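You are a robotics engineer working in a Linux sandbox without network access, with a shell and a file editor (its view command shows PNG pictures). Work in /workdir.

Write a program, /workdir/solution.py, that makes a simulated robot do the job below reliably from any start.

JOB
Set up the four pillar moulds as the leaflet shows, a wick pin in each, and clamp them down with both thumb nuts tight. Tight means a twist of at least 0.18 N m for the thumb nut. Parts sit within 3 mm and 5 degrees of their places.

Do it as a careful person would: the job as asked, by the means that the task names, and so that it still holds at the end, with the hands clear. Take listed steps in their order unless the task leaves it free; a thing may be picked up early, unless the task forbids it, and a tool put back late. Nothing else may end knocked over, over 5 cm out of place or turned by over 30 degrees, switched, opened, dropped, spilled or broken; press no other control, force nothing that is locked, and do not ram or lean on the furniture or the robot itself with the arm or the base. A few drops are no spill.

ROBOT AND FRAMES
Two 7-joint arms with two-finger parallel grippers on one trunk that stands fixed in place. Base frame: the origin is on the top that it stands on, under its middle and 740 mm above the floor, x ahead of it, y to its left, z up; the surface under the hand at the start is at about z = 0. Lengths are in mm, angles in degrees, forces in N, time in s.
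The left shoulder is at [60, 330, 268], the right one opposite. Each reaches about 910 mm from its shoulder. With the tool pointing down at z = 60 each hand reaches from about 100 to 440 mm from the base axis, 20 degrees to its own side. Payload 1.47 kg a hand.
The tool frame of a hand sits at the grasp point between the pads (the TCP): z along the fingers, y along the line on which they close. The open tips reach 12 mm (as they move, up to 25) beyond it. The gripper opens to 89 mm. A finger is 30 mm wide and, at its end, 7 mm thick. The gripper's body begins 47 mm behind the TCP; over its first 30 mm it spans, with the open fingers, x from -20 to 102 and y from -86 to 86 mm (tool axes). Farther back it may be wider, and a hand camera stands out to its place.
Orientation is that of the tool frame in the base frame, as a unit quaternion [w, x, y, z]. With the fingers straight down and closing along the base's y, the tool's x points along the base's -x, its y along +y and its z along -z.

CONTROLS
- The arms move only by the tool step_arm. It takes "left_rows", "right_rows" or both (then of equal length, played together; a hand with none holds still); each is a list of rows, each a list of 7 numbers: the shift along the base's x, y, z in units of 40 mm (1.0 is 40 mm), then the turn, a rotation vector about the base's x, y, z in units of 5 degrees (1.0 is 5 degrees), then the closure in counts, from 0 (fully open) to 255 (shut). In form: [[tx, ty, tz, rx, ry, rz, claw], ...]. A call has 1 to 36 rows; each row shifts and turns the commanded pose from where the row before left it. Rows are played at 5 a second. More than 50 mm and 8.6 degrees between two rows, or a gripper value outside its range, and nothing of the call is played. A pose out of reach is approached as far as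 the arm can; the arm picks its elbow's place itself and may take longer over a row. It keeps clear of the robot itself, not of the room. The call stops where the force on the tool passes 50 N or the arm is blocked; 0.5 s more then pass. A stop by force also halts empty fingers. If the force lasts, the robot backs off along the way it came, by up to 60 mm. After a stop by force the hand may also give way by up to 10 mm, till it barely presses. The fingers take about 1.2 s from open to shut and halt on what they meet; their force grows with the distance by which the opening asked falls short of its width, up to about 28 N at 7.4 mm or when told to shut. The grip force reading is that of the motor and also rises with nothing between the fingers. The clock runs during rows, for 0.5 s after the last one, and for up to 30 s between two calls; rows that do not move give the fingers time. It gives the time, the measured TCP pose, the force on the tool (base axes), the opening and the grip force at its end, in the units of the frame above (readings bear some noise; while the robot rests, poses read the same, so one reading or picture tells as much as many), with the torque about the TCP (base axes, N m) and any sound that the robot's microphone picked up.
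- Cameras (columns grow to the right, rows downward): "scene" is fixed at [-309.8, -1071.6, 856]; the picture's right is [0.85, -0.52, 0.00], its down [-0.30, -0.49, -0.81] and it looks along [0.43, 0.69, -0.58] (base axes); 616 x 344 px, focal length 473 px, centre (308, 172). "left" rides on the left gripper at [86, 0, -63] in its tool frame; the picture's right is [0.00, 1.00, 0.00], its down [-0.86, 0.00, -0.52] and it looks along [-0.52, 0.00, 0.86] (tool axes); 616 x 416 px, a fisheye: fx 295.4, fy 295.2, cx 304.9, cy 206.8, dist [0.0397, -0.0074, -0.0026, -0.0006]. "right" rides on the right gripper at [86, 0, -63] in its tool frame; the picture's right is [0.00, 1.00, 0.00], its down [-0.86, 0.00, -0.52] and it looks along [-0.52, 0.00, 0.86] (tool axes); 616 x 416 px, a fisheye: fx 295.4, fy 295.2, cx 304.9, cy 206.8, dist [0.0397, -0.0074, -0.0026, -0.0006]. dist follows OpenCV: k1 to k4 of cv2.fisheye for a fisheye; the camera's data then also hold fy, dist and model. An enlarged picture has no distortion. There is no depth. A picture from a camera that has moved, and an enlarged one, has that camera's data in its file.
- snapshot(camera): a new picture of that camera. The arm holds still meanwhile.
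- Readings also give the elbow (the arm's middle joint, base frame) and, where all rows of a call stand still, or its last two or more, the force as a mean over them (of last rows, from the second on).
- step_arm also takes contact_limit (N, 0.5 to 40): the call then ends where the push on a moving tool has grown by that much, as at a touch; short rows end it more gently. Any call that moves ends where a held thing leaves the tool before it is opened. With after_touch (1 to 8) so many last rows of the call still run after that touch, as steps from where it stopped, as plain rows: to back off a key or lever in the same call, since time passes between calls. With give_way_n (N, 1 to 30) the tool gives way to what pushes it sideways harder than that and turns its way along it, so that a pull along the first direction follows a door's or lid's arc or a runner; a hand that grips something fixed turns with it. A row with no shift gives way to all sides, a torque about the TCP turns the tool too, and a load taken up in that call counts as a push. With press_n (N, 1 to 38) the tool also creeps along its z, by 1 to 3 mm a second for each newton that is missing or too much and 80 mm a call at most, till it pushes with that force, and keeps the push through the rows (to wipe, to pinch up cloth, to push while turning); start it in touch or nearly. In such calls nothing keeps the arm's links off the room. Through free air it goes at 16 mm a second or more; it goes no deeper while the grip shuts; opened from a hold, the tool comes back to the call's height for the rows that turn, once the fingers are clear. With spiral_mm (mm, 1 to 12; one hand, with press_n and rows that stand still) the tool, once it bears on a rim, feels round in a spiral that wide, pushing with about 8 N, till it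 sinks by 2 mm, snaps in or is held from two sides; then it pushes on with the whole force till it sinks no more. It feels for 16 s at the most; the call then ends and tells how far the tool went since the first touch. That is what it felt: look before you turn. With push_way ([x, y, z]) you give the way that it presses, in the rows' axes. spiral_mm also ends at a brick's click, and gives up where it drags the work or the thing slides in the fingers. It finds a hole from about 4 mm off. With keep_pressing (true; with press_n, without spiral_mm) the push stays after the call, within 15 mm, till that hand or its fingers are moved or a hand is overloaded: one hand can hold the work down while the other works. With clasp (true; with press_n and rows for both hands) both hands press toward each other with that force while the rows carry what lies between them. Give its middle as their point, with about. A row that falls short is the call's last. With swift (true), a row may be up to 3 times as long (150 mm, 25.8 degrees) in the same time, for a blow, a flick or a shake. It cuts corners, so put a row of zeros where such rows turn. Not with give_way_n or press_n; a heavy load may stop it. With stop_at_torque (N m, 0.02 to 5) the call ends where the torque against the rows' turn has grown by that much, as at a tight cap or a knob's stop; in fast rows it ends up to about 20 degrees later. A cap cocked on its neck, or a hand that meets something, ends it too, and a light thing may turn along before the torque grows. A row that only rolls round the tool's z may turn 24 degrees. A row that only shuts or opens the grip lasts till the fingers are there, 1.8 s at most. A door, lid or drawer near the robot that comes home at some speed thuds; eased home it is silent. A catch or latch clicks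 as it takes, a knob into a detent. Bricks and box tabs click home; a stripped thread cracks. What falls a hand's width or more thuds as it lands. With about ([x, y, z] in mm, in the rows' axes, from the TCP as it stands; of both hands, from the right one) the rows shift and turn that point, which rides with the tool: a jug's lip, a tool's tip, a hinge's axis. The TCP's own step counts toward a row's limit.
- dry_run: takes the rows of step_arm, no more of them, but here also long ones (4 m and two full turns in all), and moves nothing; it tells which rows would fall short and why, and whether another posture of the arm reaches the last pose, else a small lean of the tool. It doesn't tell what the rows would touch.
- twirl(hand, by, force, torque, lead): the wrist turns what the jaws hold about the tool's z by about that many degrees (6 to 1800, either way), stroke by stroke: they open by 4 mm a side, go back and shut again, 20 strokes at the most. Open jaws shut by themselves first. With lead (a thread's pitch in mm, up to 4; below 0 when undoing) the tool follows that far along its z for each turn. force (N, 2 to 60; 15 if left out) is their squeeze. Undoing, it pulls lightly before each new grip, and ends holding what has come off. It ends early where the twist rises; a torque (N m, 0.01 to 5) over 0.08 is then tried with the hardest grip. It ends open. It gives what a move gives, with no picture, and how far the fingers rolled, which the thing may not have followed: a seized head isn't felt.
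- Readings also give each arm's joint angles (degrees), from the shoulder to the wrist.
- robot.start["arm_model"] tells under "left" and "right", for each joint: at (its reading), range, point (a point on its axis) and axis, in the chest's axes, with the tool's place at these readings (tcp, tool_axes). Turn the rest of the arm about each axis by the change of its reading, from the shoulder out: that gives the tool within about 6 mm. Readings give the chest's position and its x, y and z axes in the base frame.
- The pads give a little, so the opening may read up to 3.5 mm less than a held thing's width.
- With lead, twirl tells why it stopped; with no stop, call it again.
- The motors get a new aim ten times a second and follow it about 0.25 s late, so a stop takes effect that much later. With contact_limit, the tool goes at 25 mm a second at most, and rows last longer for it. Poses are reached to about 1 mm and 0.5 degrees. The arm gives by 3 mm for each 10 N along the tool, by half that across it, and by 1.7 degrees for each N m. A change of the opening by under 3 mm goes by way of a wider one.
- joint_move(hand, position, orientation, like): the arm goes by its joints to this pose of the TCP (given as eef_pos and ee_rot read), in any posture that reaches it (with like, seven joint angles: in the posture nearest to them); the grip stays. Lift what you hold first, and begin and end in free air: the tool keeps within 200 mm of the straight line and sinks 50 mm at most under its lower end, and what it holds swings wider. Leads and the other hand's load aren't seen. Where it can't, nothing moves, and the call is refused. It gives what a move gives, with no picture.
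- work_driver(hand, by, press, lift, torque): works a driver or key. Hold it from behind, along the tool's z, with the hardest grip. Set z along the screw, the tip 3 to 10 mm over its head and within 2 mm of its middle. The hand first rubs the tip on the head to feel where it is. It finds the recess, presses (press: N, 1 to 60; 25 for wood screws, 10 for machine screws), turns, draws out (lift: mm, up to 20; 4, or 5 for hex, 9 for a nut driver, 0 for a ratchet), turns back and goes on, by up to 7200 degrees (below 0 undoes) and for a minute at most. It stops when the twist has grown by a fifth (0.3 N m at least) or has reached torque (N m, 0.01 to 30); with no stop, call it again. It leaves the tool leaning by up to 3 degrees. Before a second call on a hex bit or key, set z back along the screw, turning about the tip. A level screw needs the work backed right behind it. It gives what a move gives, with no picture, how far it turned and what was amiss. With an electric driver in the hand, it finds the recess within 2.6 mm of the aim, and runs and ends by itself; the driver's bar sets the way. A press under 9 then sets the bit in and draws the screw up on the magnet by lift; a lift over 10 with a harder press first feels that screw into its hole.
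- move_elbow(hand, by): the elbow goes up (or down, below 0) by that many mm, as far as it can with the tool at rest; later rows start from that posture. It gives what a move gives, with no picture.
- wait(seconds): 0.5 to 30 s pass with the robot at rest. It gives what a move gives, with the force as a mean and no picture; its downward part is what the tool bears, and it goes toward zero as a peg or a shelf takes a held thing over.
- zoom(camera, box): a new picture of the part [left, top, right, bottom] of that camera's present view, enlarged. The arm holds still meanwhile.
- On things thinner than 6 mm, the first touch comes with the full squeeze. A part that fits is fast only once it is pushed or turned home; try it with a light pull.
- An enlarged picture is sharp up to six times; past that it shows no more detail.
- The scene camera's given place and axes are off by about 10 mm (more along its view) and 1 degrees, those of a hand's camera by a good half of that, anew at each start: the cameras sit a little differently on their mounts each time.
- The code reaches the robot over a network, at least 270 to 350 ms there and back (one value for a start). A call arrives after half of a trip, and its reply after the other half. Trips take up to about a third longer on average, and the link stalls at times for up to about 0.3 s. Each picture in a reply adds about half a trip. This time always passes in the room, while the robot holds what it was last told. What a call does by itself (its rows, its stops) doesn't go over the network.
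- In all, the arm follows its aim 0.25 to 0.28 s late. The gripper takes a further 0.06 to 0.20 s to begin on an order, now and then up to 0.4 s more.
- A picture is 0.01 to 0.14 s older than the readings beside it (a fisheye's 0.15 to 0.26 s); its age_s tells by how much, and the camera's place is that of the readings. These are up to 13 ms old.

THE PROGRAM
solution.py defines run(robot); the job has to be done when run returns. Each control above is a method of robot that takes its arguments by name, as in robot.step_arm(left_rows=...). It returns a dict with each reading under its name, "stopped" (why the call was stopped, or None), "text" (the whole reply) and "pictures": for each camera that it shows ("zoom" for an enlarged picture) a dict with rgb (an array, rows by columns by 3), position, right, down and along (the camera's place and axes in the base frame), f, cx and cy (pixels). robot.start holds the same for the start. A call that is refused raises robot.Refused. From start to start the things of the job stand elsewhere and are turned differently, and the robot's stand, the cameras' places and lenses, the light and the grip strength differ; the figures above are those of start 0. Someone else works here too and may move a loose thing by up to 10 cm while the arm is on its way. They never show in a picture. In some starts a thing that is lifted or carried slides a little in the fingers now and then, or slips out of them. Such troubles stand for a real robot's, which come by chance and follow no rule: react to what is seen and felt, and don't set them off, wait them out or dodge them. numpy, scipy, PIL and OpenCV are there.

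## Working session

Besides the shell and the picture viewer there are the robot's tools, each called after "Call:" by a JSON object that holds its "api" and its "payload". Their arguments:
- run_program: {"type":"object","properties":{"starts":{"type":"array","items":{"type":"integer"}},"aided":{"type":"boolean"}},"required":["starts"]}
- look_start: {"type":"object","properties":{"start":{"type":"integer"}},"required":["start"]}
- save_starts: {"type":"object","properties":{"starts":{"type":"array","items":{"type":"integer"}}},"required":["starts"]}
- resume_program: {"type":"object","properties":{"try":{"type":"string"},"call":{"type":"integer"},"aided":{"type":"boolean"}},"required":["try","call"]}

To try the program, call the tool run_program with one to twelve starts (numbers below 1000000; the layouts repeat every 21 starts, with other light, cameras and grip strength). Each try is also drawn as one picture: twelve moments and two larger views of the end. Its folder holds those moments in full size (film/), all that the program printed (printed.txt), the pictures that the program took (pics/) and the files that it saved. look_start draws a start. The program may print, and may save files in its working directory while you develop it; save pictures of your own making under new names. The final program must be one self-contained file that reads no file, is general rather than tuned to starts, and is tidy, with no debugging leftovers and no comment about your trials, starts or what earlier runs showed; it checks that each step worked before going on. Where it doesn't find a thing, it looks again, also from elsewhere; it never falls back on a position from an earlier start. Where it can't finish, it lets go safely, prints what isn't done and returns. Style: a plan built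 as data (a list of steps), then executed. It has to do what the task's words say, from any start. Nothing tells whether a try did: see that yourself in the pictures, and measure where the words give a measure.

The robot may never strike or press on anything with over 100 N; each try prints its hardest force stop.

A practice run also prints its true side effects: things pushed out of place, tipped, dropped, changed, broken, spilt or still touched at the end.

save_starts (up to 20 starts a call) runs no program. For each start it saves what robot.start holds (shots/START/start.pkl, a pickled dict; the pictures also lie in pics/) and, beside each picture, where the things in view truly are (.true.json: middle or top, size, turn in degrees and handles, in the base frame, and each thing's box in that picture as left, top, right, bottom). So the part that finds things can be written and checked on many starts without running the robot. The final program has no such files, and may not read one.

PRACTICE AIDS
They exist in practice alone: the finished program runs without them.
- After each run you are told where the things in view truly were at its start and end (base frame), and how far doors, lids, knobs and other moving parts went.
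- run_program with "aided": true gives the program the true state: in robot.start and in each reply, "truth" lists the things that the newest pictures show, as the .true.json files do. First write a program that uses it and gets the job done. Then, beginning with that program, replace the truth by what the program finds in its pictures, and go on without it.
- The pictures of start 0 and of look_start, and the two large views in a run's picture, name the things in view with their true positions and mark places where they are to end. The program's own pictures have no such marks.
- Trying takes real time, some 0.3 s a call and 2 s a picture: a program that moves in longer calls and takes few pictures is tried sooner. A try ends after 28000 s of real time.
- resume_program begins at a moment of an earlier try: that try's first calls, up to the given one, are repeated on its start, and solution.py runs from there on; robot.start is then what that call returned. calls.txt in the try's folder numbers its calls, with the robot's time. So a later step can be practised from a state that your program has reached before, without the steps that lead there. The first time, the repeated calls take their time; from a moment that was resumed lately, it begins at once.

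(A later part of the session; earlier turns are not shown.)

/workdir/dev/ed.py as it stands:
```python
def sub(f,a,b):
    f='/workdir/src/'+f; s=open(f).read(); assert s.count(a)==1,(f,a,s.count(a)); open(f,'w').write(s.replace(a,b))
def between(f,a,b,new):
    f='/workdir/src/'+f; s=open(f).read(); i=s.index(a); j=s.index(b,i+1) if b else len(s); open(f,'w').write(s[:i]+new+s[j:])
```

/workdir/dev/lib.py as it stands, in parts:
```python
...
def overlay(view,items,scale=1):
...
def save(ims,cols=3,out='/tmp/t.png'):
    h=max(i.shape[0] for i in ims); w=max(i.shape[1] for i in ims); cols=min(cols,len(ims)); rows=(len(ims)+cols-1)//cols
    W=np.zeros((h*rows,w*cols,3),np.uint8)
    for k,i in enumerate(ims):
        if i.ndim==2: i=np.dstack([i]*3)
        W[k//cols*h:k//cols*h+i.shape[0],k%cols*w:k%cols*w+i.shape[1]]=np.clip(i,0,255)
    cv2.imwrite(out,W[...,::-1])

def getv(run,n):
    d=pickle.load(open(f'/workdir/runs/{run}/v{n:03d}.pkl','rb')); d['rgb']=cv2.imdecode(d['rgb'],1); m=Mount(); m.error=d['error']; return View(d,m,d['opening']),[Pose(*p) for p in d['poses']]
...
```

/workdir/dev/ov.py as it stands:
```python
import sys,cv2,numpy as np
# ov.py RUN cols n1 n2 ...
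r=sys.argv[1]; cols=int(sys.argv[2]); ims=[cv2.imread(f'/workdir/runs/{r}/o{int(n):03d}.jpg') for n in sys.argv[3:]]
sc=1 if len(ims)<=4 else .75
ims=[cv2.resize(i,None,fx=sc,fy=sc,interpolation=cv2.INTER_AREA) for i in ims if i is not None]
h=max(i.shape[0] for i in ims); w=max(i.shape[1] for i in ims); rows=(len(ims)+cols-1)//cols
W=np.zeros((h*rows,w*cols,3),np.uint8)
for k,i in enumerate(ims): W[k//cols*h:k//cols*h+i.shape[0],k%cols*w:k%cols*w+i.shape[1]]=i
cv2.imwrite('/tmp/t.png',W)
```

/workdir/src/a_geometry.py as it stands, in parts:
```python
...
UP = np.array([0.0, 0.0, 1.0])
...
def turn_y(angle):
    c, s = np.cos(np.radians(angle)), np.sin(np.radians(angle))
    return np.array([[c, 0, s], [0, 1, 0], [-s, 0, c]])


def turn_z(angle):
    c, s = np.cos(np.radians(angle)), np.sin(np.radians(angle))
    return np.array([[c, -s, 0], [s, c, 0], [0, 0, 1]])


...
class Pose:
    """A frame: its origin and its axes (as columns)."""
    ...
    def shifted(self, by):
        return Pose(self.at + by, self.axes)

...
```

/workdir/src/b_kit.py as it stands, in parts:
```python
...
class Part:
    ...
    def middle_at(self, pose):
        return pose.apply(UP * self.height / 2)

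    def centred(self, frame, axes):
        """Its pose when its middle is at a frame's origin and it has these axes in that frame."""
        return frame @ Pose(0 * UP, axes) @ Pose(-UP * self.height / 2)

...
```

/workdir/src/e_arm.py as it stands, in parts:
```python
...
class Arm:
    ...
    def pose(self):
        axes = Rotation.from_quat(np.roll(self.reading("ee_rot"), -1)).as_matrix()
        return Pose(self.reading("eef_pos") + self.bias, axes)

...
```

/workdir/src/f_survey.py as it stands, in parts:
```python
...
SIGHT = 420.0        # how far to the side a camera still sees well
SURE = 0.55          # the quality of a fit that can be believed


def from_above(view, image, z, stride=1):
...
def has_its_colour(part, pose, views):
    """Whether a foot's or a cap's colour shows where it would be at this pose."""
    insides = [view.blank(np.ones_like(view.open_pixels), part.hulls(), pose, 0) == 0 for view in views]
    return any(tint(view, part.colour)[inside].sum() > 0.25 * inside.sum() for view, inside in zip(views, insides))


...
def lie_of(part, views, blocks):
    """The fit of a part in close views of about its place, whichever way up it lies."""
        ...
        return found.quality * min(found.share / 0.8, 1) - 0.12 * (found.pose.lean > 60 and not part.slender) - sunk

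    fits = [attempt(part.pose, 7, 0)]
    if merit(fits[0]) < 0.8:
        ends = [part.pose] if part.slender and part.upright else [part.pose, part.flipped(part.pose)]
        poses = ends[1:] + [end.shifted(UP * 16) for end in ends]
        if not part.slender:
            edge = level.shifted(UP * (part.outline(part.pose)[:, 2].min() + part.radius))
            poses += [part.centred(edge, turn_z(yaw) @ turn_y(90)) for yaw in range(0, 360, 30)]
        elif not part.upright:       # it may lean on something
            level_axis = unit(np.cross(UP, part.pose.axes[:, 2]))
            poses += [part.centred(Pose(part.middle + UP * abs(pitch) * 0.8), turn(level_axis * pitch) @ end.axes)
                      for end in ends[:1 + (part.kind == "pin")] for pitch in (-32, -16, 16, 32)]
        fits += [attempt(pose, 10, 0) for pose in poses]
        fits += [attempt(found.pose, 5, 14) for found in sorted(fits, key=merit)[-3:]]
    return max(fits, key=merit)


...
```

```bash
cd /workdir; cat src/j_job.py
```

```text
# ----------------------------------------------------------------- the steps

SUPPORT = {"pin": "foot", "tube": "foot", "cap": "tube"}
TIGHT = 0.28         # N m, well over the 0.18 that count as tight
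AWKWARD = 45.0       # rather than by a grasp of this cost, a part goes to its seat by way of a free spot
SEATED = 2.2         # a part that is no higher than this over its seat is home


def sits_on(pose, seat, slack=1.0):
    """Whether a part at this pose is down on a seat, which may have been pushed along a little."""
    over = pose.at[2] - seat.at[2]
    return max(apart(pose.at, seat.at) / 6, over / SEATED, -over / 3.6, pose.lean / 3.5) < slack


class Job:
    """The state of the work, and the actions that the plan's steps name."""

    def __init__(self, robot):
        self.scene = Scene()
        self.hands = Hands(robot, self.scene)
        self.filled = {}         # the part in each place, by its kind and that place
        self.lost = []           # parts that have to be found again
        self.vouched = []        # parts that were studied closely during this step

    def seat(self, kind, place):
        along = 0 if kind == "bar" else place if kind == "nut" else RECESS_AT[place]
        return self.scene.plate.pose @ Pose([along, 0, SEAT_Z[kind]])

    def loose(self):
        return [part for part in self.scene.parts if part not in self.filled.values() and part is not self.hands.load]

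    def exposed(self):
        """The parts that no other covers."""
        stacks = {place: part for (_, place), part in self.filled.items()}
        return self.loose() + list(stacks.values())

    def vacate(self, part):
        self.filled = {key: other for key, other in self.filled.items() if other is not part}

    def move_plate(self, pose):
        change = pose @ self.scene.plate.pose.inverse()
        for part in [self.scene.plate, *self.filled.values()]:
            part.pose = change @ part.pose

    def move_stud(self, along, at):
        """Take the plate to lie with one stud at this place, and the other as near to its own as can be."""
        direction = unit((at - self.scene.plate.pose.apply([-along, 0, 0])) * [1, 1, 0]) * np.sign(along)
        self.move_plate(Pose(at * [1, 1, 0] - along * direction, turn_z(heading(direction))))

    def presence(self, part, views, span=3):
        """How well a part shows where it is thought to be; 1 if these views do not show that place."""
        freedoms = [*FLAT, TURN_Z] if part.kind in ("plate", "bar") or not part.upright else FLAT
        found = fit(part.shape, part.pose, nearest_views(views, part.pose, 3), freedoms, [span, span, 1][:len(freedoms)],
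                    self.scene.blocks([part]) + ROBOT_BLOCKS)
        return found.quality if found.share > 0.5 else 1.0

    def review(self, view, target):
        """Make sure that the parts round one that is about to be taken have not been moved."""
        for part in self.loose():
            if part is not target and part not in self.vouched and apart(part.pose.at, target.pose.at) < 180:
                quality = self.presence(part, [view])
                log("review", part, quality, quiet=quality > 0.5, view=view if quality < 0.5 else None, items=[(part.shape, part.pose)])
                if quality < 0.25:
                    raise Astray(part)

    # -- finding again

    def study(self, part, distant=()):
        """Look closely at a part from several sides to see just how it lies; tells whether it is there at all."""
        hands, side = self.hands, side_for(part.middle)
        points, along = part.outline(part.pose), np.concatenate(part.hulls())[:, 0]
        if part.kind == "bar":
            looks = [(points[along * end > 90], part.pose.yaw + flank * np.array([90, 60, 120, 30, 150]))
                     for end, flank in ((-1, 1), (1, 1), (1, -1), (-1, -1))]
        else:
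            looks = [(points, heading(part.middle - SHOULDER[side]) + angle + np.array([0, 25, -25]))
                     for angle in np.array([60, 180, 300]) + (0, 40, -40)[self.vouched.count(part) % 3]]
        close, wide = [], []
        for points, yaws in looks:
            hands.use(side)
            view = hands.look_at(np.vstack([points + 12, points - 12]), yaws, 140)
            if view:
                close.append(view)
                wide.append(hands.arm.snapshot())
        views = close if len(close) > 1 else close + nearest_views(distant, part.pose)
        found = lie_of(part, views, self.scene.blocks_near(part, part.middle))
        for view in close:
            log("study", part, found.pose.at, found.pose.yaw, found.pose.lean, found.quality, found.share, view=view, items=[(part.shape, found.pose)])
        lying = part.slender and found.pose.lean > 20        # other straight edges may pass for that
        if found.quality < SURE + 0.12 * lying or found.share < (0.2 if part.kind == "bar" else 0.5) \
                or part.kind in RINGS and not has_its_colour(part, found.pose, views):
            return False
        part.pose = found.pose
        self.vouched.append(part)
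        self.scene.carve(wide)
        self.scene.clutter.forget([Block(part.middle, 30, 0)] if part.kind == "bar" else part.blocks())
        return True

    def search(self, part, views, free, tried):
        """Study the places where a part may be, but for those `tried` before; tells whether it was found."""
        was, known = part.pose, [other for other in self.scene.parts if other not in self.lost]
        stayed = part in self.filled.values() or self.presence(part, views) > 0.35
        for poses in (lambda: [was] * stayed, lambda: likely_poses(part, views, known, free)[:4]):
            for part.pose in poses():
                if all(name != str(part) or np.linalg.norm(at - part.middle) > 10 for name, at in tried):
                    if self.study(part, views) and not any(other.coincides(part) for other in known):
                        if np.linalg.norm(part.middle - part.middle_at(was)) > 4 or part.pose.lean > 6:
                            self.vacate(part)
                        return True
                    tried.append((str(part), part.middle))
        part.pose = was
        return False

    def follow_plate(self, views):
        """Find the plate anew, in case it has been pushed along with all that stands on it."""
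        plate = self.scene.plate
        poses = [plate.pose] + [pose for pose, *_ in guesses(plate, views, True) if abs(wrap(pose.yaw - plate.pose.yaw)) < 90]
        fits = [fit(PLATE_OUTLINE, pose, nearest_views(views, plate.pose), ways(pose, *"xyZ"), spans, guesses=3)
                for pose in poses for spans in ([4, 4, 1], [24, 16, 6])]
        found = max(fits, key=lambda found: found.quality - 0.002 * apart(found.pose.at, plate.pose.at))
        shift = np.linalg.norm(plate.outline(found.pose) - plate.outline(plate.pose), axis=1).max()
        log("plate", found.pose.at, found.pose.yaw, fits[0].quality, found.quality, found.points, shift)
        if found.quality > SURE and found.points > 150 and shift > 4:
            self.move_plate(found.pose)

    def look_again(self):
        """Find the parts that have gone astray, and any other that is no longer in its place."""
        scene, views, tried = self.scene, [], []
        for twist, count in ((0, 4), (35, 16), (-35, 16)):
            views += station_views(self.hands, twist, self.lost[0].middle, count)
            self.follow_plate(views)
            self.lost += [part for part in self.exposed() if part not in self.lost and self.presence(part, views) < 0.35]
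            self.lost = [part for part in self.lost if part is not scene.plate]
            log("again", [str(part) for part in self.lost])
            free = (MAP[..., 0] > -100) & (clear_of_leaflet(scene.leaflet, MAP) > 14)
            if twist >= 0:
                free &= scene.clutter.distance(MAP) > 2
            for part in list(self.lost):
                if self.search(part, views, free, tried) or part in self.filled.values():
                    self.lost.remove(part)
            if not self.lost:
                return
        raise Stuck(f"the {self.lost[0]} is nowhere to be seen")

    def recover(self, trouble):
        """Get the hand free and the picture of the scene right after something went wrong."""
        hands = self.hands
        if isinstance(trouble, Astray) and trouble.part not in self.lost:
            self.lost.append(trouble.part)
        if hands.load and not hands.holds_on():
            at = hands.load_pose.at
            hands.load.pose = Pose([*at[:2], self.scene.floor(at)], turn_z(hands.load_pose.yaw))
            self.lost = [hands.load] + [part for part in self.lost if part is not hands.load]
            hands.load = None
        hands.withdraw()
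        if hands.load:
            hands.put_aside()
        if self.lost:
            self.look_again()
        else:
            hands.park()

    # -- fetching

    def take(self, grasp):
        self.hands.take(grasp, self.review, 0.2 if grasp.part in self.vouched else 0.5)

    def fetch(self, kind, colour, seat):
        """Take a loose part of this kind, by a grasp that also suits its seat; gives the tool pose there."""
        hands = self.hands
        parts = [part for part in self.loose() if part.kind == kind and part.colour in (None, colour)]
        for _ in range(8):
            strays = [part for part in self.loose() if self.is_on_plate(part)]
            if strays:
                self.shift(strays)
                continue
            if kind == "bar" and not self.study(parts[0]):
                raise Astray(parts[0])
            tilts = (0,) if kind == "nut" else [tilt for tilt in TILTS if abs(tilt) <= 20]
            options = [[grasp for grasp in grasps(self.scene, part, seat, tilts, hands.side) if grasp.cost < AWKWARD]
                       for part in parts if part.upright]
            options = min(filter(None, options), key=lambda options: options[0].cost, default=None)
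            grasp = options and hands.approach(options)
            if grasp:
                self.take(grasp)
                return grasp.drop
            self.shift(parts, side_for(seat.at))
        raise Trouble(f"no grasp brings the {parts[0]} to its place")

    def is_on_plate(self, part):
        plate = self.scene.plate
        return part is not plate and plate.blocks()[0].beside(part.outline(part.pose)).min() < 0

    def in_the_way(self, part):
        """The neighbours of a part that keep the fingers from it."""
        def has_grasp(gone):
            return bool(grasps(self.scene.without(gone), part, None, TILTS[::2], self.hands.side))

        near = [other for other in self.exposed() if other.kind != "plate" and other is not part
                and min(block.beside(part.middle) for block in other.blocks()) < 130]
        if not near or not has_grasp(near):
            return []
        for other in sorted(near, key=lambda other: (other in self.loose(), -apart(other.middle, part.middle))):
            if has_grasp([one for one in near if one is not other]):
                near.remove(other)
        return near

    def set_aside(self, parts, taker=None):
        """Stand one of these parts on a free spot, where it is easier to take; tells whether the fingers got at one."""
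        hands = self.hands
        options = [grasps(self.scene, part, None, TILTS, hands.side) for part in parts]
        for choice in sorted(filter(None, options), key=lambda options: options[0].cost):
            grasp = hands.approach(choice)
            if grasp:
                self.take(grasp)
                self.vacate(grasp.part)
                hands.put_aside(taker)
                if not grasp.part.upright and not self.study(grasp.part):
                    raise Astray(grasp.part)
                return True
        return False

    def shift(self, parts, taker=None):
        """Set one of these parts aside, or else one that is in their way; failing that, drag one into the open."""
        if not self.set_aside(parts, taker) and not self.set_aside(self.in_the_way(parts[0])):
            dragged = parts[0] in self.vouched and self.hands.drag(parts[0])
            raise Astray(parts[0], "had to be dragged into the open" if dragged else "is out of the fingers' reach")

    def study_studs(self):
        """Look closely at the tops of both studs, and take the plate's place from them."""
        hands = self.hands
        hands.use(side_for(self.scene.of_kind("bar")[0].middle))
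        for along in (-STUD_AT, STUD_AT):
            top = self.scene.plate.pose @ Pose([along, 0, STUD_TOP])
            points = top.apply([[10, 10, 0], [-10, -10, 0], [10, -10, -24], [-10, 10, -24]])
            view = hands.look_at(points, tool_yaw(hands.arm.pose) + np.array([0, 45, -45, 90, -90, 180]), 60)
            found = fit(STUD_SHAPE, top, [view] if view else [], FLAT, [6, 6], guesses=3)
            log("stud", found.pose.at - top.at, found.quality, view=view, items=[(STUD_SHAPE, found.pose)])
            if found.quality < 0.45:
                raise Astray(self.scene.plate)
            self.move_stud(along, found.pose.at)

    # -- setting in

    def find_seat(self, kind, place):
        """The seat's pose, as a picture from over it shows what the part goes into."""
        seat, plate = self.seat(kind, place), self.scene.plate
        if kind == "bar":
            return seat
        support = self.filled.get((SUPPORT.get(kind), place), plate)
        shape, pose = (STUD_SHAPE, seat.shifted(UP * (STUD_TOP - seat.at[2]))) if kind == "nut" else (support.shape, support.pose)
        view = self.hands.look_past_load(Pose([*seat.at[:2], ENTRY_Z[kind]]).apply(36 * np.vstack([np.eye(3), -np.eye(3)]) * [1, 1, 0.5]))
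        blocks = [block for block in self.scene.blocks([self.hands.load, support]) if not block.is_under(seat.at)]
        found = fit(shape, pose, [view], FLAT, [6, 6], blocks, guesses=3)
        log("seat", found.pose.at - pose.at, found.quality, found.points, view=view, items=[(shape, found.pose)])
        if found.quality < 0.45:
            raise Astray(support)
        if kind == "nut":
            self.move_stud(place, found.pose.at)
        elif support is plate:
            self.move_plate(plate.pose.shifted(found.pose.at - pose.at))
        else:
            support.pose = found.pose
            return Pose([*support.pose.at[:2], seat.at[2]], seat.axes)
        return self.seat(kind, place)

    def bring(self, kind, place, drop):
        """Carry the load over its seat and let it down till it touches; gives the seat."""
        hands, arm, seat = self.hands, self.hands.arm, self.seat(kind, place)
        stack = max([ENTRY_Z[kind]] + [block.top for block in self.scene.blocks([hands.load]) if block.is_under(seat.at)])

        def over(height):
            return hands.tool_for(seat, drop).shifted(UP * (height - seat.at[2]))

        high = over(max(stack + 30, 95))          # lower down, a stud may hide the load
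        if apart(arm.pose.at, high.at) < 12:
            arm.move(Pose([*arm.pose.at[:2], high.at[2]], arm.pose.axes), high, stride=25)
        else:
            hands.travel(high)
        hands.measure_load()
        if not rated(self.scene, hands.load, arm.side, [over(seat.at[2] + 1)], 3, seat.at):
            raise Trouble(f"the {hands.load} has slid too far in the fingers")
        arm.move(over(stack + 30))
        seat = self.find_seat(kind, place)
        ready = over(ENTRY_Z[kind] + 4)
        arm.move(over(stack + 27), over(ENTRY_Z[kind] + 20), stride=25)
        if not arm.feel(ready, 5):
            arm.settle(ready)
            log("ready", arm.pose.at - ready.at, turn_between(ready.axes, arm.pose.axes))
            arm.feel(over(seat.at[2] - (30 if kind == "pin" else 6)), 5, 2.5)
        log("touch", arm.pose.at - over(seat.at[2]).at, arm.reading("ft_force"))
        return seat

    def push_home(self, seat, search):
        """Tell whether the load is on its seat, after a light push and, if allowed, a search by touch."""
        hands, arm, kind = self.hands, self.hands.arm, self.hands.load.kind

        def gap():
            return hands.load_pose.at[2] - seat.at[2]

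        for _ in range(3):
            if gap() > SEATED / 2 and arm.reading("ft_force")[2] < 5:
                arm.still(4, press_n=8, push_way=[0, 0, -1])
                log("press", gap(), arm.reading("ft_force"))
        entered = gap() < ENTRY_Z[kind] - SEAT_Z[kind] - 1
        jammed = gap() > (SEATED / 2 if kind == "foot" else SEATED)       # a foot can stick aslant just short of home
        if jammed and (search or entered):
            arm.still(2, press_n=10, spiral_mm=2 if entered else 3, push_way=[0, 0, -1])
            log("spiral", gap(), arm.reading("ft_force"), self.hands.link.readings["stopped"])
        if not hands.holds_on():
            raise Astray(hands.load)
        return -5 < gap() <= (10 if kind == "bar" else SEATED)

    def confirm(self, part, seat):
        """See that a part which was let go stands on its seat."""
        hands, points, views = self.hands, part.outline(seat), []
        blocks = self.scene.blocks_near(part, seat.at)
        for angle, slack in ((0, 0.7), (70, 0.9), (-140, 1)):
            if part.kind == "bar":
                view = hands.look_at(points, [seat.yaw + 90, seat.yaw - 90], 110 + angle / 3) and hands.arm.snapshot()
            else:
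                view = hands.look_at(points, [tool_yaw(hands.arm.pose) + angle]) if angle else hands.arm.zoom(points)
            views += [view] if view else []
            found = fit(part.shape, part.pose, views, [*FLAT, SHIFT_Z, TURN_X, TURN_Y], [4, 4, 3, 0, 0], blocks, 4)
            log("check", found.pose.at - seat.at, found.pose.lean, found.quality, view=view, items=[(part.shape, found.pose)])
            if found.quality > SURE and sits_on(found.pose, seat, slack):
                part.pose = fit(part.shape, seat, views, FLAT, [4, 4], blocks, 3).pose if part.kind != "bar" else seat
                return
        if found.quality < 0.7:
            raise Astray(part)
        part.pose = found.pose
        raise Trouble(f"the {part} is not on its seat")

    def insert(self, kind, place):
        """Fetch a part and put it on its seat, where the hand still holds it; gives the part and the seat."""
        drop = self.fetch(kind, place, self.seat(kind, place))
        part = self.hands.load
        for attempt in range(4):
            seat = self.bring(kind, place, drop)
            if self.push_home(seat, attempt > 0) or not self.hands.lift(8):
                return part, Pose(seat.at, turn_z(self.hands.load_pose.yaw))
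        raise Trouble(f"the {part} would not go in")

    def adopt(self, kind, place, slack):
        """Tell whether a loose part turns out to sit in this place, and count it as set in if so."""
        for part in self.loose():
            if part.kind == kind and part.colour in (None, place) and sits_on(part.pose, self.seat(kind, place), slack):
                self.filled[kind, place] = part
        return (kind, place) in self.filled

    def set_in(self, kind, place):
        """Put a part of this kind in its place."""
        if self.adopt(kind, place, 1):
            return
        if kind == "bar":
            self.study_studs()
        part, seat = self.insert(kind, place)
        self.hands.let_go()
        part.pose = seat
        self.confirm(part, seat)
        self.filled[kind, place] = part

    # -- the nuts

    def gauge(self, place):
        """Find the nut under the open fingers from two sides; gives how far it stands over the bar."""
        arm, nut = self.hands.arm, self.filled["nut", place]
        points = np.vstack([nut.outline(nut.pose) + 5 * way for way in (-1, 1)])
        arm.lift_elbow()
        views = [arm.zoom(points)]
        roll = arm.reading("joint angles")[6] * JOINT_SIGNS[arm.side][6]
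        arm.play(arm.rows_along([arm.pose.nudged(TURN_Z * np.copysign(100, roll))]))
        views.append(arm.zoom(points))
        found = fit(nut.shape, nut.pose, views, [*FLAT, SHIFT_Z], [6, 6, 6], guesses=3)
        for view in views:
            log("gauge", found.pose.at - nut.pose.at, found.pose.at[2], found.quality, view=view, items=[(nut.shape, found.pose)])
        if found.quality < 0.45:
            raise Astray(nut)
        self.move_stud(place, found.pose.at)
        nut.pose = found.pose
        return nut.pose.at[2] - CLAMPED_Z

    def go_to_nut(self, place):
        """Bring the open fingers over a nut on its stud, unless they are round it."""
        hands, nut = self.hands, self.filled["nut", place]
        if not hands.arm or apart(hands.arm.pose.at, nut.pose.at) > 8 or hands.arm.pose.at[2] > nut.top + 30:
            options = grasps(self.scene, nut, None, (0,), hands.side)
            if not options or not hands.approach(options):
                raise Trouble("the fingers cannot get at the nut")
            self.gauge(place)

    def turn_nut(self, place, degrees, **options):
        """Put the fingers round a nut and turn it; tells why that stopped, if it did, and how far it has yet to go."""
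        arm, nut = self.hands.arm, self.filled["nut", place]
        grip = grip_pose(nut, Pose(nut.pose.at, turn_z(tool_yaw(arm.pose))), GRIP_Z["nut"], 0)
        arm.feel(grip, 6)
        arm.settle(grip, 0.5)
        arm.lift_elbow()
        return arm.twirl(degrees, **options) or "", self.gauge(place)

    def screw_on(self, kind, place):
        """Put a nut on its stud and start it on the thread."""
        if self.adopt(kind, place, 3):
            return
        nut, seat = self.insert(kind, place)
        nut.pose, self.hands.load = seat, None
        self.filled[kind, place] = nut
        self.hands.arm.twirl(450)
        self.gauge(place)

    def run_down(self, kind, place):
        """Screw a nut down to the bar; the first stays just short of it, as it would lever the other end up."""
        self.go_to_nut(place)
        gap = self.filled[kind, place].pose.at[2] - CLAMPED_Z
        short = -0.2 if (kind, -place) in self.filled else 0.6
        for _ in range(8):
            if gap < short + 0.5:
                return
            stopped, gap = self.turn_nut(place, min(900, 360 * (gap - short) / PITCH))
            bound = "twist" in stopped or "too hard" in stopped
            if bound and gap > 3:
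                _, gap = self.turn_nut(place, -400)
            elif bound:
                return
        raise Trouble("the nut does not run down its thread")

    def tighten(self, kind, place):
        self.go_to_nut(place)
        for attempt in range(4):
            stopped, gap = self.turn_nut(place, 720, torque=TIGHT)
            slipped_at = re.search(r"about ([\d.]+) N m", stopped)
            if gap < 2 and ("torque asked for" in stopped or attempt > 1 and slipped_at and float(slipped_at[1]) > 0.21):
                return
        raise Trouble("the nut does not come tight")
```

```bash
cd /workdir; grep -n "study\|likely\|again" runs/035_start201/log.txt | cut -c1-220 | head -40; echo; grep -n "study\|likely" runs/035_start205/log.txt | cut -c1-220 | sed -n 1,40p; echo; grep -n "study\|likely" runs/035_start210/log.txt | cut -c1-220 | tail -50; ls runs/035_start210/s0*.pkl | tail -3; ls runs/035_start201/s0*.pkl | tail -3;  ls runs/035_start205/s0*.pkl | tail -3
```

```text
72:study green cap [ 345.72 -200.01   23.3 ] -79.74 90.26 0.96 1.0 [028]
73:study green cap [ 345.72 -200.01   23.3 ] -79.74 90.26 0.96 1.0 [029]
74:study green cap [ 345.72 -200.01   23.3 ] -79.74 90.26 0.96 1.0 [030]
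86:study green cap [ 346.06 -196.59   15.01] -70.26 179.15 0.98 1.0 [034]
87:study green cap [ 346.06 -196.59   15.01] -70.26 179.15 0.98 1.0 [035]
88:study green cap [ 346.06 -196.59   15.01] -70.26 179.15 0.98 1.0 [036]
102:again ['green cap'] 
103:study green cap [335.77  75.97   9.4 ] -132.19 10.26 0.51 1.0 [043]
104:study green cap [335.77  75.97   9.4 ] -132.19 10.26 0.51 1.0 [044]
105:study green cap [335.77  75.97   9.4 ] -132.19 10.26 0.51 1.0 [045]
106:likely green cap [336.22  76.85   7.  ] 0.0 0.63 1.0 
107:likely green cap [336.72  74.62  23.  ] 0.0 0.61 1.0 
108:likely green cap [364.13  79.21  23.  ] 0.0 0.15 1.0 
109:likely green cap [353.32 109.2   23.  ] 0.0 0.08 1.0 
110:likely green cap [433.17 604.22   7.  ] 0.0 0.26 1.0 
111:likely green cap [512.87 578.63   7.  ] 0.0 0.22 1.0 
112:study green cap [337.62  75.66   2.5 ] 0.01 2.79 0.51 1.0 [046]
113:study green cap [337.62  75.66   2.5 ] 0.01 2.79 0.51 1.0 [047]
114:study green cap [337.62  75.66   2.5 ] 0.01 2.79 0.51 1.0 [048]
115:study green cap [433.06 604.15  -1.12] 0.01 2.76 0.03 1.0 [049]
116:study green cap [433.06 604.15  -1.12] 0.01 2.76 0.03 1.0 [050]
117:study green cap [433.06 604.15  -1.12] 0.01 2.76 0.03 1.0 [051]
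118:study green cap [513.67 577.08  17.81] 0.5 7.93 0.06 1.0 [052]
119:study green cap [513.67 577.08  17.81] 0.5 7.93 0.06 1.0 [053]
120:study green cap [513.67 577.08  17.81] 0.5 7.93 0.06 1.0 [054]
146:again ['green cap'] 
147:likely green cap [336.74  74.43  23.  ] 0.0 0.81 1.0 
148:likely green cap [336.56  77.79   7.  ] 0.0 0.8 1.0 
149:likely green cap [330.58  50.3   23.  ] 0.0 0.23 1.0 
150:likely green cap [359.4  101.51  23.  ] 0.0 0.17 1.0 
151:likely green cap [428.49 581.21   7.  ] 0.0 0.21 1.0 
152:likely green cap [509.26 621.47   7.  ] 0.0 0.22 1.0 
153:study green cap [428.42 581.84   1.56] 0.04 3.64 0.15 1.0 [071]
154:study green cap [428.42 581.84   1.56] 0.04 3.64 0.15 1.0 [072]
155:study green cap [428.42 581.84   1.56] 0.04 3.64 0.15 1.0 [073]
156:study green cap [506.86 617.68  13.05] -0.0 1.18 0.17 1.0 [074]
157:study green cap [506.86 617.68  13.05] -0.0 1.18 0.17 1.0 [075]
158:study green cap [506.86 617.68  13.05] -0.0 1.18 0.17 1.0 [076]
175:again ['green cap'] 
176:likely green cap [336.78  74.22  23.  ] 0.0 0.92 1.0 

209:study green cap [212.9   89.49  24.08] 69.89 89.77 0.91 1.0 [090]
210:study green cap [212.9   89.49  24.08] 69.89 89.77 0.91 1.0 [091]
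211:study green cap [212.9   89.49  24.08] 69.89 89.77 0.91 1.0 [092]
219:study green cap [215.03 130.18  15.  ] 99.71 179.73 0.99 1.0 [096]
220:study green cap [215.03 130.18  15.  ] 99.71 179.73 0.99 1.0 [097]
221:study green cap [215.03 130.18  15.  ] 99.71 179.73 0.99 1.0 [098]
240:study green cap [312.45  39.06  10.19] 158.48 11.91 0.52 1.0 [105]
241:study green cap [312.45  39.06  10.19] 158.48 11.91 0.52 1.0 [106]
242:study green cap [312.45  39.06  10.19] 158.48 11.91 0.52 1.0 [107]
243:likely green cap [312.81  38.99   7.  ] 0.0 0.78 1.0 
244:likely green cap [313.86  38.2   23.  ] 0.0 0.68 1.0 
245:likely green cap [308.48   1.28   7.  ] 0.0 0.15 1.0 
246:likely green cap [352.95  45.61  23.  ] 0.0 0.2 0.5 
247:likely green cap [283.74  22.61   7.  ] 0.0 0.1 1.0 
248:likely green cap [334.79  67.    23.  ] 0.0 0.09 0.83 
249:study green cap [315.53  38.81   8.69] 0.31 18.13 0.53 0.99 [108]
250:study green cap [315.53  38.81   8.69] 0.31 18.13 0.53 0.99 [109]
251:study green cap [315.53  38.81   8.69] 0.31 18.13 0.53 0.99 [110]
280:likely green cap [313.1   39.57   7.  ] 0.0 0.88 1.0 
281:likely green cap [314.07  37.98  23.  ] 0.0 0.83 1.0 
282:likely green cap [353.04  45.62  23.  ] 0.0 0.24 0.5 
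283:likely green cap [302.13  73.26  23.  ] 0.0 0.1 1.0 
284:likely green cap [429.31 577.05   7.  ] 0.0 0.26 1.0 
285:likely green cap [507.43 619.33   7.  ] 0.0 0.25 1.0 
289:study green cap [371.08  34.21  43.21] -29.85 91.12 0.27 0.94 [127]
290:study green cap [371.08  34.21  43.21] -29.85 91.12 0.27 0.94 [128]
291:study green cap [371.08  34.21  43.21] -29.85 91.12 0.27 0.94 [129]
293:study green cap [434.55 572.37   3.44] 0.09 6.14 0.22 1.0 [130]
294:study green cap [434.55 572.37   3.44] 0.09 6.14 0.22 1.0 [131]
295:study green cap [434.55 572.37   3.44] 0.09 6.14 0.22 1.0 [132]
296:study green cap [510.19 616.66  18.44] -0.95 15.23 0.19 1.0 [133]
297:study green cap [510.19 616.66  18.44] -0.95 15.23 0.19 1.0 [134]
298:study green cap [510.19 616.66  18.44] -0.95 15.23 0.19 1.0 [135]
316:likely green cap [314.23  37.91  23.  ] 0.0 0.97 1.0 
317:likely green cap [313.08  39.32   7.  ] 0.0 0.95 1.0 
318:likely green cap [316.55  74.48  23.  ] 0.0 0.11 1.0 
319:likely green cap [333.43   6.33  23.  ] 0.0 0.09 0.89 
320:likely green cap [512.3  619.33   7.  ] 0.0 0.3 1.0 
321:likely green cap [440.49 582.79   7.  ] 0.0 0.26 1.0 
322:study green cap [436.98 580.37  14.78] 0.03 3.36 0.18 1.0 [150]

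119:likely pin [-24.53  -5.63  -0.84] 96.0 0.68 1.0 
120:likely pin [-20.16  -6.33   2.04] 96.0 0.6 1.0 
121:likely pin [-26.15   5.88  -3.33] 96.0 0.6 1.0 
122:likely pin [-18.01   7.8    6.69] 96.0 0.59 1.0 
123:likely pin [ 327.79 -274.56   24.95] 96.0 0.53 0.91 
124:likely pin [ 384.71 -124.56   27.58] 96.0 0.37 1.0 
125:likely pin [300.25 379.83  74.  ] 0.0 0.55 1.0 
127:study pin [ 330.31 -211.06   44.08] -95.07 78.75 0.36 0.99 [050]
128:study pin [ 330.31 -211.06   44.08] -95.07 78.75 0.36 0.99 [051]
129:study pin [ 330.31 -211.06   44.08] -95.07 78.75 0.36 0.99 [052]
130:study pin [389.98 -69.71  51.99] 85.64 112.2 0.34 1.0 [053]
131:study pin [389.98 -69.71  51.99] 85.64 112.2 0.34 1.0 [054]
132:study pin [389.98 -69.71  51.99] 85.64 112.2 0.34 1.0 [055]
134:study pin [303.89 399.22  27.59] -1.2 19.23 0.36 1.0 [056]
135:study pin [303.89 399.22  27.59] -1.2 19.23 0.36 1.0 [057]
136:study pin [303.89 399.22  27.59] -1.2 19.23 0.36 1.0 [058]
164:likely pin [ 379.73 -210.47   21.73] 96.0 0.46 1.0 
165:likely pin [ 382.5  -166.76   21.73] 96.0 0.43 1.0 
166:likely pin [ 289.13 -148.58   17.84] 96.0 0.38 1.0 
167:likely pin [ 378.44 -223.49   17.08] 96.0 0.44 1.0 
168:likely pin [397.01 -98.1   19.13] 96.0 0.32 1.0 
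171:study pin [ 373.59 -257.74   34.78] -92.7 107.49 0.37 0.95 [075]
172:study pin [ 373.59 -257.74   34.78] -92.7 107.49 0.37 0.95 [076]
173:study pin [ 373.59 -257.74   34.78] -92.7 107.49 0.37 0.95 [077]
174:study pin [ 378.97 -217.02   22.96] -92.54 93.36 0.25 0.98 [078]
175:study pin [ 378.97 -217.02   22.96] -92.54 93.36 0.25 0.98 [079]
176:study pin [ 378.97 -217.02   22.96] -92.54 93.36 0.25 0.98 [080]
177:study pin [ 288.12 -195.41   60.05] 87.38 116.89 0.31 1.0 [081]
178:study pin [ 288.12 -195.41   60.05] 87.38 116.89 0.31 1.0 [082]
179:study pin [ 288.12 -195.41   60.05] 87.38 116.89 0.31 1.0 [083]
180:study pin [ 383.15 -150.25    9.59] -93.21 84.57 0.44 0.92 [084]
181:study pin [ 383.15 -150.25    9.59] -93.21 84.57 0.44 0.92 [085]
182:study pin [ 383.15 -150.25    9.59] -93.21 84.57 0.44 0.92 [086]
200:likely pin [ 386.12 -114.56   24.98] 96.0 0.48 1.0 
201:likely pin [ 384.05 -140.12   20.91] 96.0 0.49 1.0 
202:likely pin [ 382.54 -167.15   21.99] 96.0 0.47 1.0 
203:likely pin [410.64 -42.47  66.  ] 0.0 0.47 0.81 
206:study pin [391.22 -57.44  23.23] 85.14 96.54 0.38 0.99 [101]
207:study pin [391.22 -57.44  23.23] 85.14 96.54 0.38 0.99 [102]
208:study pin [391.22 -57.44  23.23] 85.14 96.54 0.38 0.99 [103]
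210:study pin [390.78 -90.26  65.64] -92.85 119.67 0.3 1.0 [104]
211:study pin [390.78 -90.26  65.64] -92.85 119.67 0.3 1.0 [105]
212:study pin [390.78 -90.26  65.64] -92.85 119.67 0.3 1.0 [106]
213:study pin [411.39 -42.69  31.62] 0.0 0.6 0.31 1.0 [107]
214:study pin [411.39 -42.69  31.62] 0.0 0.6 0.31 1.0 [108]
215:study pin [411.39 -42.69  31.62] 0.0 0.6 0.31 1.0 [109]
runs/035_start210/s0174.pkl
runs/035_start210/s0206.pkl
runs/035_start210/s0241.pkl
runs/035_start201/s0123.pkl
runs/035_start201/s0516.pkl
runs/035_start205/s0452.pkl
runs/035_start205/s0479.pkl
runs/035_start205/s0515.pkl
```

```bash
cd /workdir; cat > /tmp/ed1.py <<'EOF'
exec(open('/workdir/dev/ed.py').read())
sub('f_survey.py','''            poses += [part.centred(edge, turn_z(yaw) @ turn_y(90)) for yaw in range(0, 360, 30)]
''','''            poses += [part.centred(edge, turn_z(yaw) @ turn_y(90)) for yaw in range(0, 360, 30)]
            propped = edge.shifted(UP * (part.height / 2 + part.radius * np.sin(np.radians(PROPPED)) - part.radius))
            poses += [part.centred(propped, turn_z(yaw) @ turn_y(lean))
                      for lean in (PROPPED, 180 - PROPPED) for yaw in range(0, 360, 45)]
''')
sub('f_survey.py','''SURE = 0.55          # the quality of a fit that can be believed
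''','''SURE = 0.55          # the quality of a fit that can be believed
PROPPED = 24.0       # about how far a flat part leans when its rim rests on another's edge
''')
EOF
python3 /tmp/ed1.py
cat > /tmp/t1.py <<'EOF'
exec(open('/workdir/dev/lib.py').read())
cases=[('035_start201',43,(336,75,16),(335.77,75.97,0)),('035_start201',46,(336,75,16),(336.2,76.8,0)),('035_start205',105,(314,40,16),(312,39,0)),('035_start205',108,(314,40,16),(312.8,39,0)),('034_start188',105,(309,-126,15),(309,-126,0)),('035_start201',28,None,(345,-200,0)),('035_start201',34,None,(346,-196,0))]
ims=[]
for run,n,true,at in cases:
    V=[getv(run,k)[0] for k in range(n,n+3)]
    part=Part('cap','green',Pose(np.array(at,float)+[2,-2,0]))
    t=time.time(); f=lie_of(part,V,[]); 
    print(run,n,part.middle_at(f.pose),f.pose.lean,f.quality,f.share,true,time.time()-t,has_its_colour(part,f.pose,V))
    ims+= [overlay(v,[(part.shape,f.pose)])[::2,::2] for v in V[:2]]
save(ims,4)
EOF
python3 /tmp/t1.py
```

```text
035_start201 43 [336.83  75.77  16.64] 155.4397615884045 0.9170723335960798 1.0 (336, 75, 16) 9.404548406600952 True
035_start201 46 [336.67  75.79  16.53] 155.02929304311863 0.9216520204726695 1.0 (336, 75, 16) 9.314343452453613 True
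035_start205 105 [313.73  39.    17.02] 155.41227691446113 0.9414963632609329 1.0 (314, 40, 16) 9.778680324554443 True
035_start205 108 [313.5   39.01  16.53] 155.75159800184133 0.9213357545415145 1.0 (314, 40, 16) 10.24226450920105 True
034_start188 105 [ 308.14 -125.88   15.3 ] 159.30844003767746 0.9588633607979437 1.0 (309, -126, 15) 9.553843021392822 True
035_start201 28 [ 344.5  -193.27   23.56] 89.95525684742996 0.9123925847946289 1.0 None 9.067536354064941 True
035_start201 34 [ 346.   -196.52    8.01] 179.16035083344437 0.9854292456281915 1.0 None 7.87010931968689 True
```

```bash
cd /workdir; sed -n 60,118p runs/035_start210/log.txt | cut -c1-200; python3 dev/ov.py 035_start210 3 53 54 55 107 108 109
```

```text
see red foot [0.12 0.09 0.  ] 1.0 [025]
see red foot [-0.55  0.31  0.  ] 0.99 [026]
grip 58.0 22.8 [0.1  0.31 0.48] [-0.8 -1.6  2.5] 
hold [-0.39 -0.04  0.26] [-0.   -0.22  0.  ] 0.96 0.96 [027]
seat [-0.19  0.18  0.  ] 1.0 20 [028]
ready [0.46 0.6  0.89] [-0.2   0.18 -0.17] 
touch [-0.84 -0.2  -0.11] [-0.3 -1.2  0.7] 
check [-0.76  0.18  0.09] 0.32 0.97 [029]
STEP set in the foot of the yellow mould call 141 t=265
park ('right', array([117.5,   8.7, -65.5, 143.7,  17.7,  23. ,  -9.1])) 
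elbow 5.33 [ 28.4 -19.7 -35.7 125.3 -13.   66.3  12.3] None 
== yellow foot right 11.43 0.0 -150.0 10.0 293.4 [ -9. -23.  87. 130.  35.  64.  27.] 
see yellow foot [-0.03  2.12  0.  ] 0.76 [030]
see yellow foot [ 0.13 -0.42  0.  ] 0.84 [031]
grip 50.3 22.0 [-0.25  0.31 -0.73] [ 0.5 -0.4  0.5] 
hold [-0.8  -0.1   0.26] [-0.   -0.49  0.  ] 0.76 0.76 [032]
seat [-0.26 -0.04  0.  ] 1.0 29 [033]
ready [ 0.31 -0.16  0.58] [ 0.21 -0.12 -0.01] 
touch [ 0.01 -0.16 -0.12] [ 0.8  0.4 -0.2] 
check [ 0.02 -0.44 -0.47] 0.54 0.81 [034]
STEP set in the foot of the green mould call 174 t=325
park ('right', array([-61.5, -17.1, 105. , 135.8,  18.9,  50.8, -27.1])) 
elbow 4.67 [ 34.6 -41.9  13.  150.1   2.   71.8  92.9] None 
elbow 2.61 [ 93.8 -43.4   9.  166.2  -0.3  64.3 140. ] None 
== green foot right 10.91 0.0 -220.0 10.0 352.1 [ 94. -43.   9. 166.  -0.  64. 140.] 
see green foot [0.02 0.17 0.  ] 0.99 [035]
see green foot [-0.03 -0.07  0.  ] 0.96 [036]
grip 45.9 22.7 [-0.14  0.07 -0.35] [-0.3  0.8  0.2] 
hold [-0.63 -0.13  0.33] [-0.   -0.38 -0.  ] 0.72 0.72 [037]
seat [0.02 0.29 0.  ] 1.0 31 [038]
ready [-0.14 -0.2   0.22] [-0.09  0.01 -0.15] 
touch [-0.54  0.1   4.12] [-0.3 -0.1  0.2] 
press -0.47 [-3.1 -2.5 11.1] 
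check [-0.36  0.44  0.3 ] 0.59 0.8 [039]
STEP set in the foot of the blue mould call 206 t=384
elbow 3.58 [-27.1 -19.5 -34.1 107.8 -10.8  88.6  10.7] None 
elbow 5.31 [ 17.4 -39.6  12.8 147.6   6.8  85.2  -8.7] None 
== blue foot left 23.82 0.0 -260.0 20.0 415.7 [ 49. -51.  32. 167.  19.  81. -21.] 
see blue foot [ 0.3  -0.65  0.  ] 1.0 [040]
see blue foot [ 0.2  -0.14  0.  ] 1.0 [041]
grip 39.6 22.5 [0.03 0.69 0.93] [-0.3 -0.2  0.8] 
hold [-1.25 -0.47  1.07] [-0.   -0.96 -0.  ] 0.75 0.75 [042]
seat [-0.23 -0.02  0.  ] 1.0 42 [043]
ready [-0.18 -0.09 -0.46] [ 0.1  -0.05  0.02] 
touch [-0.78  0.11  0.04] [ 1.  -0.1 -0.4] 
check [-0.9   0.68  0.3 ] 1.56 0.74 [044]
STEP set in the pin of the red mould call 241 t=448
== pin right 3.41 0.0 -160.0 0.0 475.8 [-32. -25.  35. 153.  18.  50. -33.] 
see pin [-0.15  0.19  0.  ] 0.95 [045]
grip 4.6 21.7 [-0.04  0.73 -0.22] [-0.4 -0.2 -0.2] 
INJECT pin [376.2  -27.29  51.7 ] 16 22 0.0 
TROUBLE dropped on purpose 
park ('right', array([-18.9,  -9.7,  60.6, 126.4,   9.9,  58.7, -32.9])) 
station right [046]
station right [047]
station left [048]
station left [049]
plate [340.23 -92.59   0.  ] -93.62 0.91 0.91 525 0.89 
again ['pin'] 
```

View /tmp/t.png

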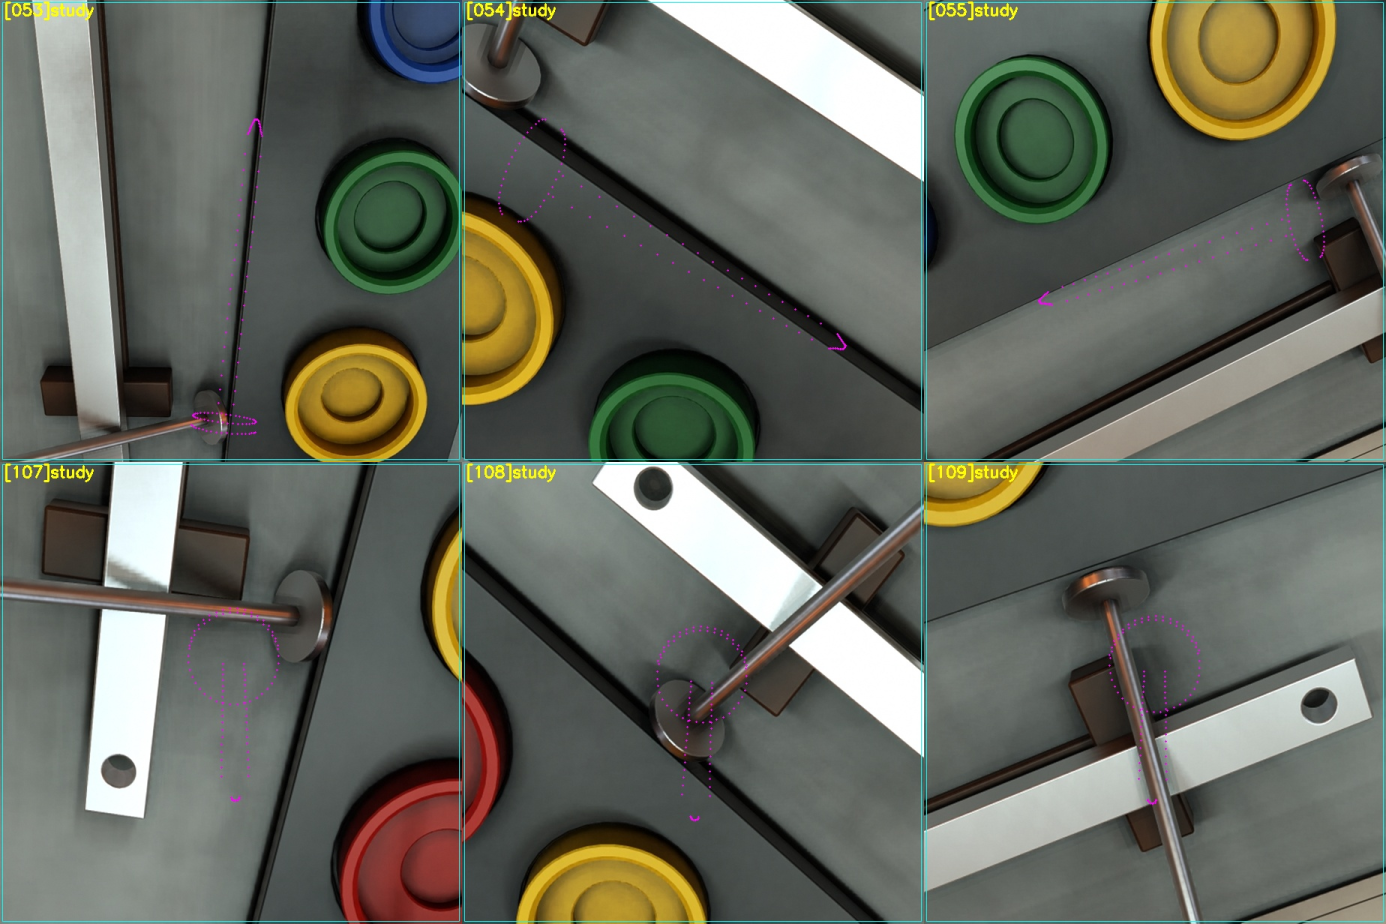

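```bash
cd /workdir; grep -n "ROBOT_BLOCKS =" -B3 -A5 src/*.py; grep -n "station" runs/035_start210/log.txt | tail -40 | tr '\n' ' '; cat dev/fall.py; cat src/i_survey.py | sed -n 1,45p
```

```text
src/e_arm.py-6-JOINT_SIGNS = {"left": np.array([-1, 1, -1, 1, -1, 1, -1]), "right": np.ones(7)}
src/e_arm.py-7-JOINT_RANGES = np.array([[-175, 175], [-116, 118], [-175, 175], [-3, 181], [-175, 175], [-95, 178], [-175, 175]])
src/e_arm.py-8-BRACKET = Block(np.array([-38.0, 0, 0]), 5, 109, (108, 23), bottom=88)       # on the mast; it juts out over the table
src/e_arm.py:9:ROBOT_BLOCKS = [Block(np.zeros(3), 52, 48), Block(np.zeros(3), 8, 88, (28, 28)), BRACKET,       # the mast
src/e_arm.py-10-                Block(np.array([-22.0, 0, 0]), 17, 220, (18, 0)),
src/e_arm.py-11-                *(Block(at, radius, top) for at in SHOULDER.values() for radius, top in ((64, 16), (48, 330)))]     # the columns
src/e_arm.py-12-UPPER_ARM, FOREARM, WRIST = np.array([52.5, 0, 293]), np.array([-77.5, 0, 342.5]), np.array([-76, 0, 246.8])
src/e_arm.py-13-CLAW_STEP = 0.349        # mm of opening for each count of closure
src/e_arm.py-14-MOST_ROWS = 36           # in one call
16:station left [011] 17:station left [012] 19:station left [013] 21:station left [014] 23:station left [015] 24:station left [016] 113:station right [046] 114:station right [047] 115:station left [048] 116:station left [049] 137:station left [059] 139:station left [060] 140:station left [061] 142:station left [062] 145:station left [063] 147:station left [064] 148:station left [065] 150:station left [066] 151:station right [067] 153:station right [068] 154:station right [069] 155:station right [070] 158:station right [071] 159:station right [072] 160:station right [073] 161:station right [074] 183:station right [087] 185:station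 right [088] 186:station right [089] 187:station right [090] 188:station right [091] 189:station right [092] 190:station right [093] 191:station left [094] 192:station left [095] 193:station left [096] 194:station left [097] 195:station left [098] 196:station left [099] 197:station left [100] exec(open('/workdir/dev/lib.py').read())
import re
ims=[]
for s in sys.argv[2:]:
    run='021_start'+s; f=sorted(glob.glob(f'/workdir/runs/{run}/s0*.pkl'))
    sc0,S0=load_state(run,int(f[0][-8:-4])); sc,S=load_state(run,int(f[-1][-8:-4]))
    L=open(f'/workdir/runs/{run}/log.txt').read().split('\n'); last=max(i for i,l in enumerate(L) if l.startswith('STEP'))
    num=lambda l:int(l.split('[')[-1].split(']')[0])
    wide=[getv(run,num(l))[0] for l in L[last:] if l.startswith('station')]
    drops=[]
    for i,l in enumerate(L):
        if l.startswith('dropped'):
            spot=np.array([float(x) for x in re.findall(r'\[(.*?)\]',l)[0].split()])
            part=min(sc.parts,key=lambda p:apart(p.pose.at,spot)+1000*(not l.startswith('dropped '+str(p))))
            close=[]
            for m in L[i+1:]:
                if m.startswith('fallen'): close.append(getv(run,num(m))[0])
                elif m.startswith(('dropped','STEP','==')): break
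            drops.append((part,spot,close,'True' in l))
    others=[p for p in sc.parts if p not in [d[0] for d in drops]]
    free=(clear_of_leaflet(sc.leaflet,MAP)>14)&(sc.clutter.distance(MAP.reshape(-1,3)).reshape(MAP.shape[:2])>2)
    for part,spot,close,flip in drops:
        t=time.time(); poses=likely_poses(part,wide,others,free); t1=time.time()-t
        out=[];best=None
        for k,pose in enumerate(poses[:4]):
            part.pose=pose; V=[v for v in close if v.shows(v.project(part.middle[None]))[0]]
            if len(V)>=2:
                t=time.time(); r=lie_of(part,V,[b for p in others for b in p.blocks()]); out.append(f'#{k} {part.middle_at(r.pose).round()} lean {r.pose.lean:.0f} q {r.quality:.2f} sh {r.share:.2f} {time.time()-t:.0f}s')
                if best is None or r.quality>best[0].quality: best=(r,V[0])
            else: out.append(f'#{k} ({part.middle[:2].round()} {pose.lean:.0f})')
        print(s,part,'flip'*flip,spot[:2].round(),f'{t1:.0f}s',*out,sep=' | ',flush=True)
        v=best[1] if best else close[0] if close else wide[0]
        im=cv2.resize(overlay(v,[(part.shape,best[0].pose)] if best else []),(308,308)); cv2.putText(im,f'{s} {part}',(5,20),0,.6,(255,255,0),2); ims.append(im)
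save(ims,6,sys.argv[1])
# ---------------------------------------------------------------- the survey

STATIONS = [(330, 520, 200), (130, 560, 130), (450, 430, 60), (590, 400, 180), (330, 250, 180), (170, 100, 170),
            (350, 0, 90), (430, 130, 20)]        # x, y and tool yaw of the left camera; the right one's are mirrored
STATION_Z, STATION_TILT = 410.0, 20.0


def station_pose(side, station, twist):
    x, y, yaw = station
    tool = tool_pose(np.zeros(3), (yaw + twist) * MIRROR[side], STATION_TILT)
    return tool.shifted([x, y * MIRROR[side], STATION_Z] - tool.apply(CAMERA_ON_TOOL.at))


def station_views(hands, twist=0, near=None, count=2 * len(STATIONS)):
    """Pictures from over the table: from all stations, or from those nearest to a point."""
    poses = [(side, station_pose(side, station, twist)) for side in SIDES[::-1] for station in STATIONS]
    if near is not None:
        reach = sorted(apart(pose.at, near) for _, pose in poses)[count - 1]
        poses = [(side, pose) for side, pose in poses if apart(pose.at, near) <= reach]
    views = []
    for side, pose in sorted(poses, key=lambda item: hands.arms[item[0]] is not hands.arm):
        hands.use(side)
        hands.arm.aim_fingers(FULL_OPENING)
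        if hands.try_travel(pose):
            views.append(hands.arm.snapshot())
            log("station", side, view=views[-1])
    return views


def close_views(hands, side):
    """Enlarged pictures of one coloured part from all round, to calibrate a camera on."""
    hands.use(side)
    rings = [part for part in hands.scene.parts if part.kind in RINGS]
    views = []
    for ring in sorted(rings, key=lambda ring: apart(ring.pose.at, (270, 30 * MIRROR[side])))[:3]:
        direction = heading(ring.pose.at - SHOULDER[side])
        points = ring.pose.apply(np.concatenate(ring.hulls()) * 1.3)
        for angle in (30, 130, 230, 330):
            view = hands.look_at(points, [direction + angle], 160)
            if view and fit(ring.shape, ring.pose, [view], FLAT, [5, 5]).quality > 0.5:
                views.append(view)
                log("close", side, view=view, items=[(ring.shape, ring.pose)])
        if len(views) >= 3:
            break
    return views
```

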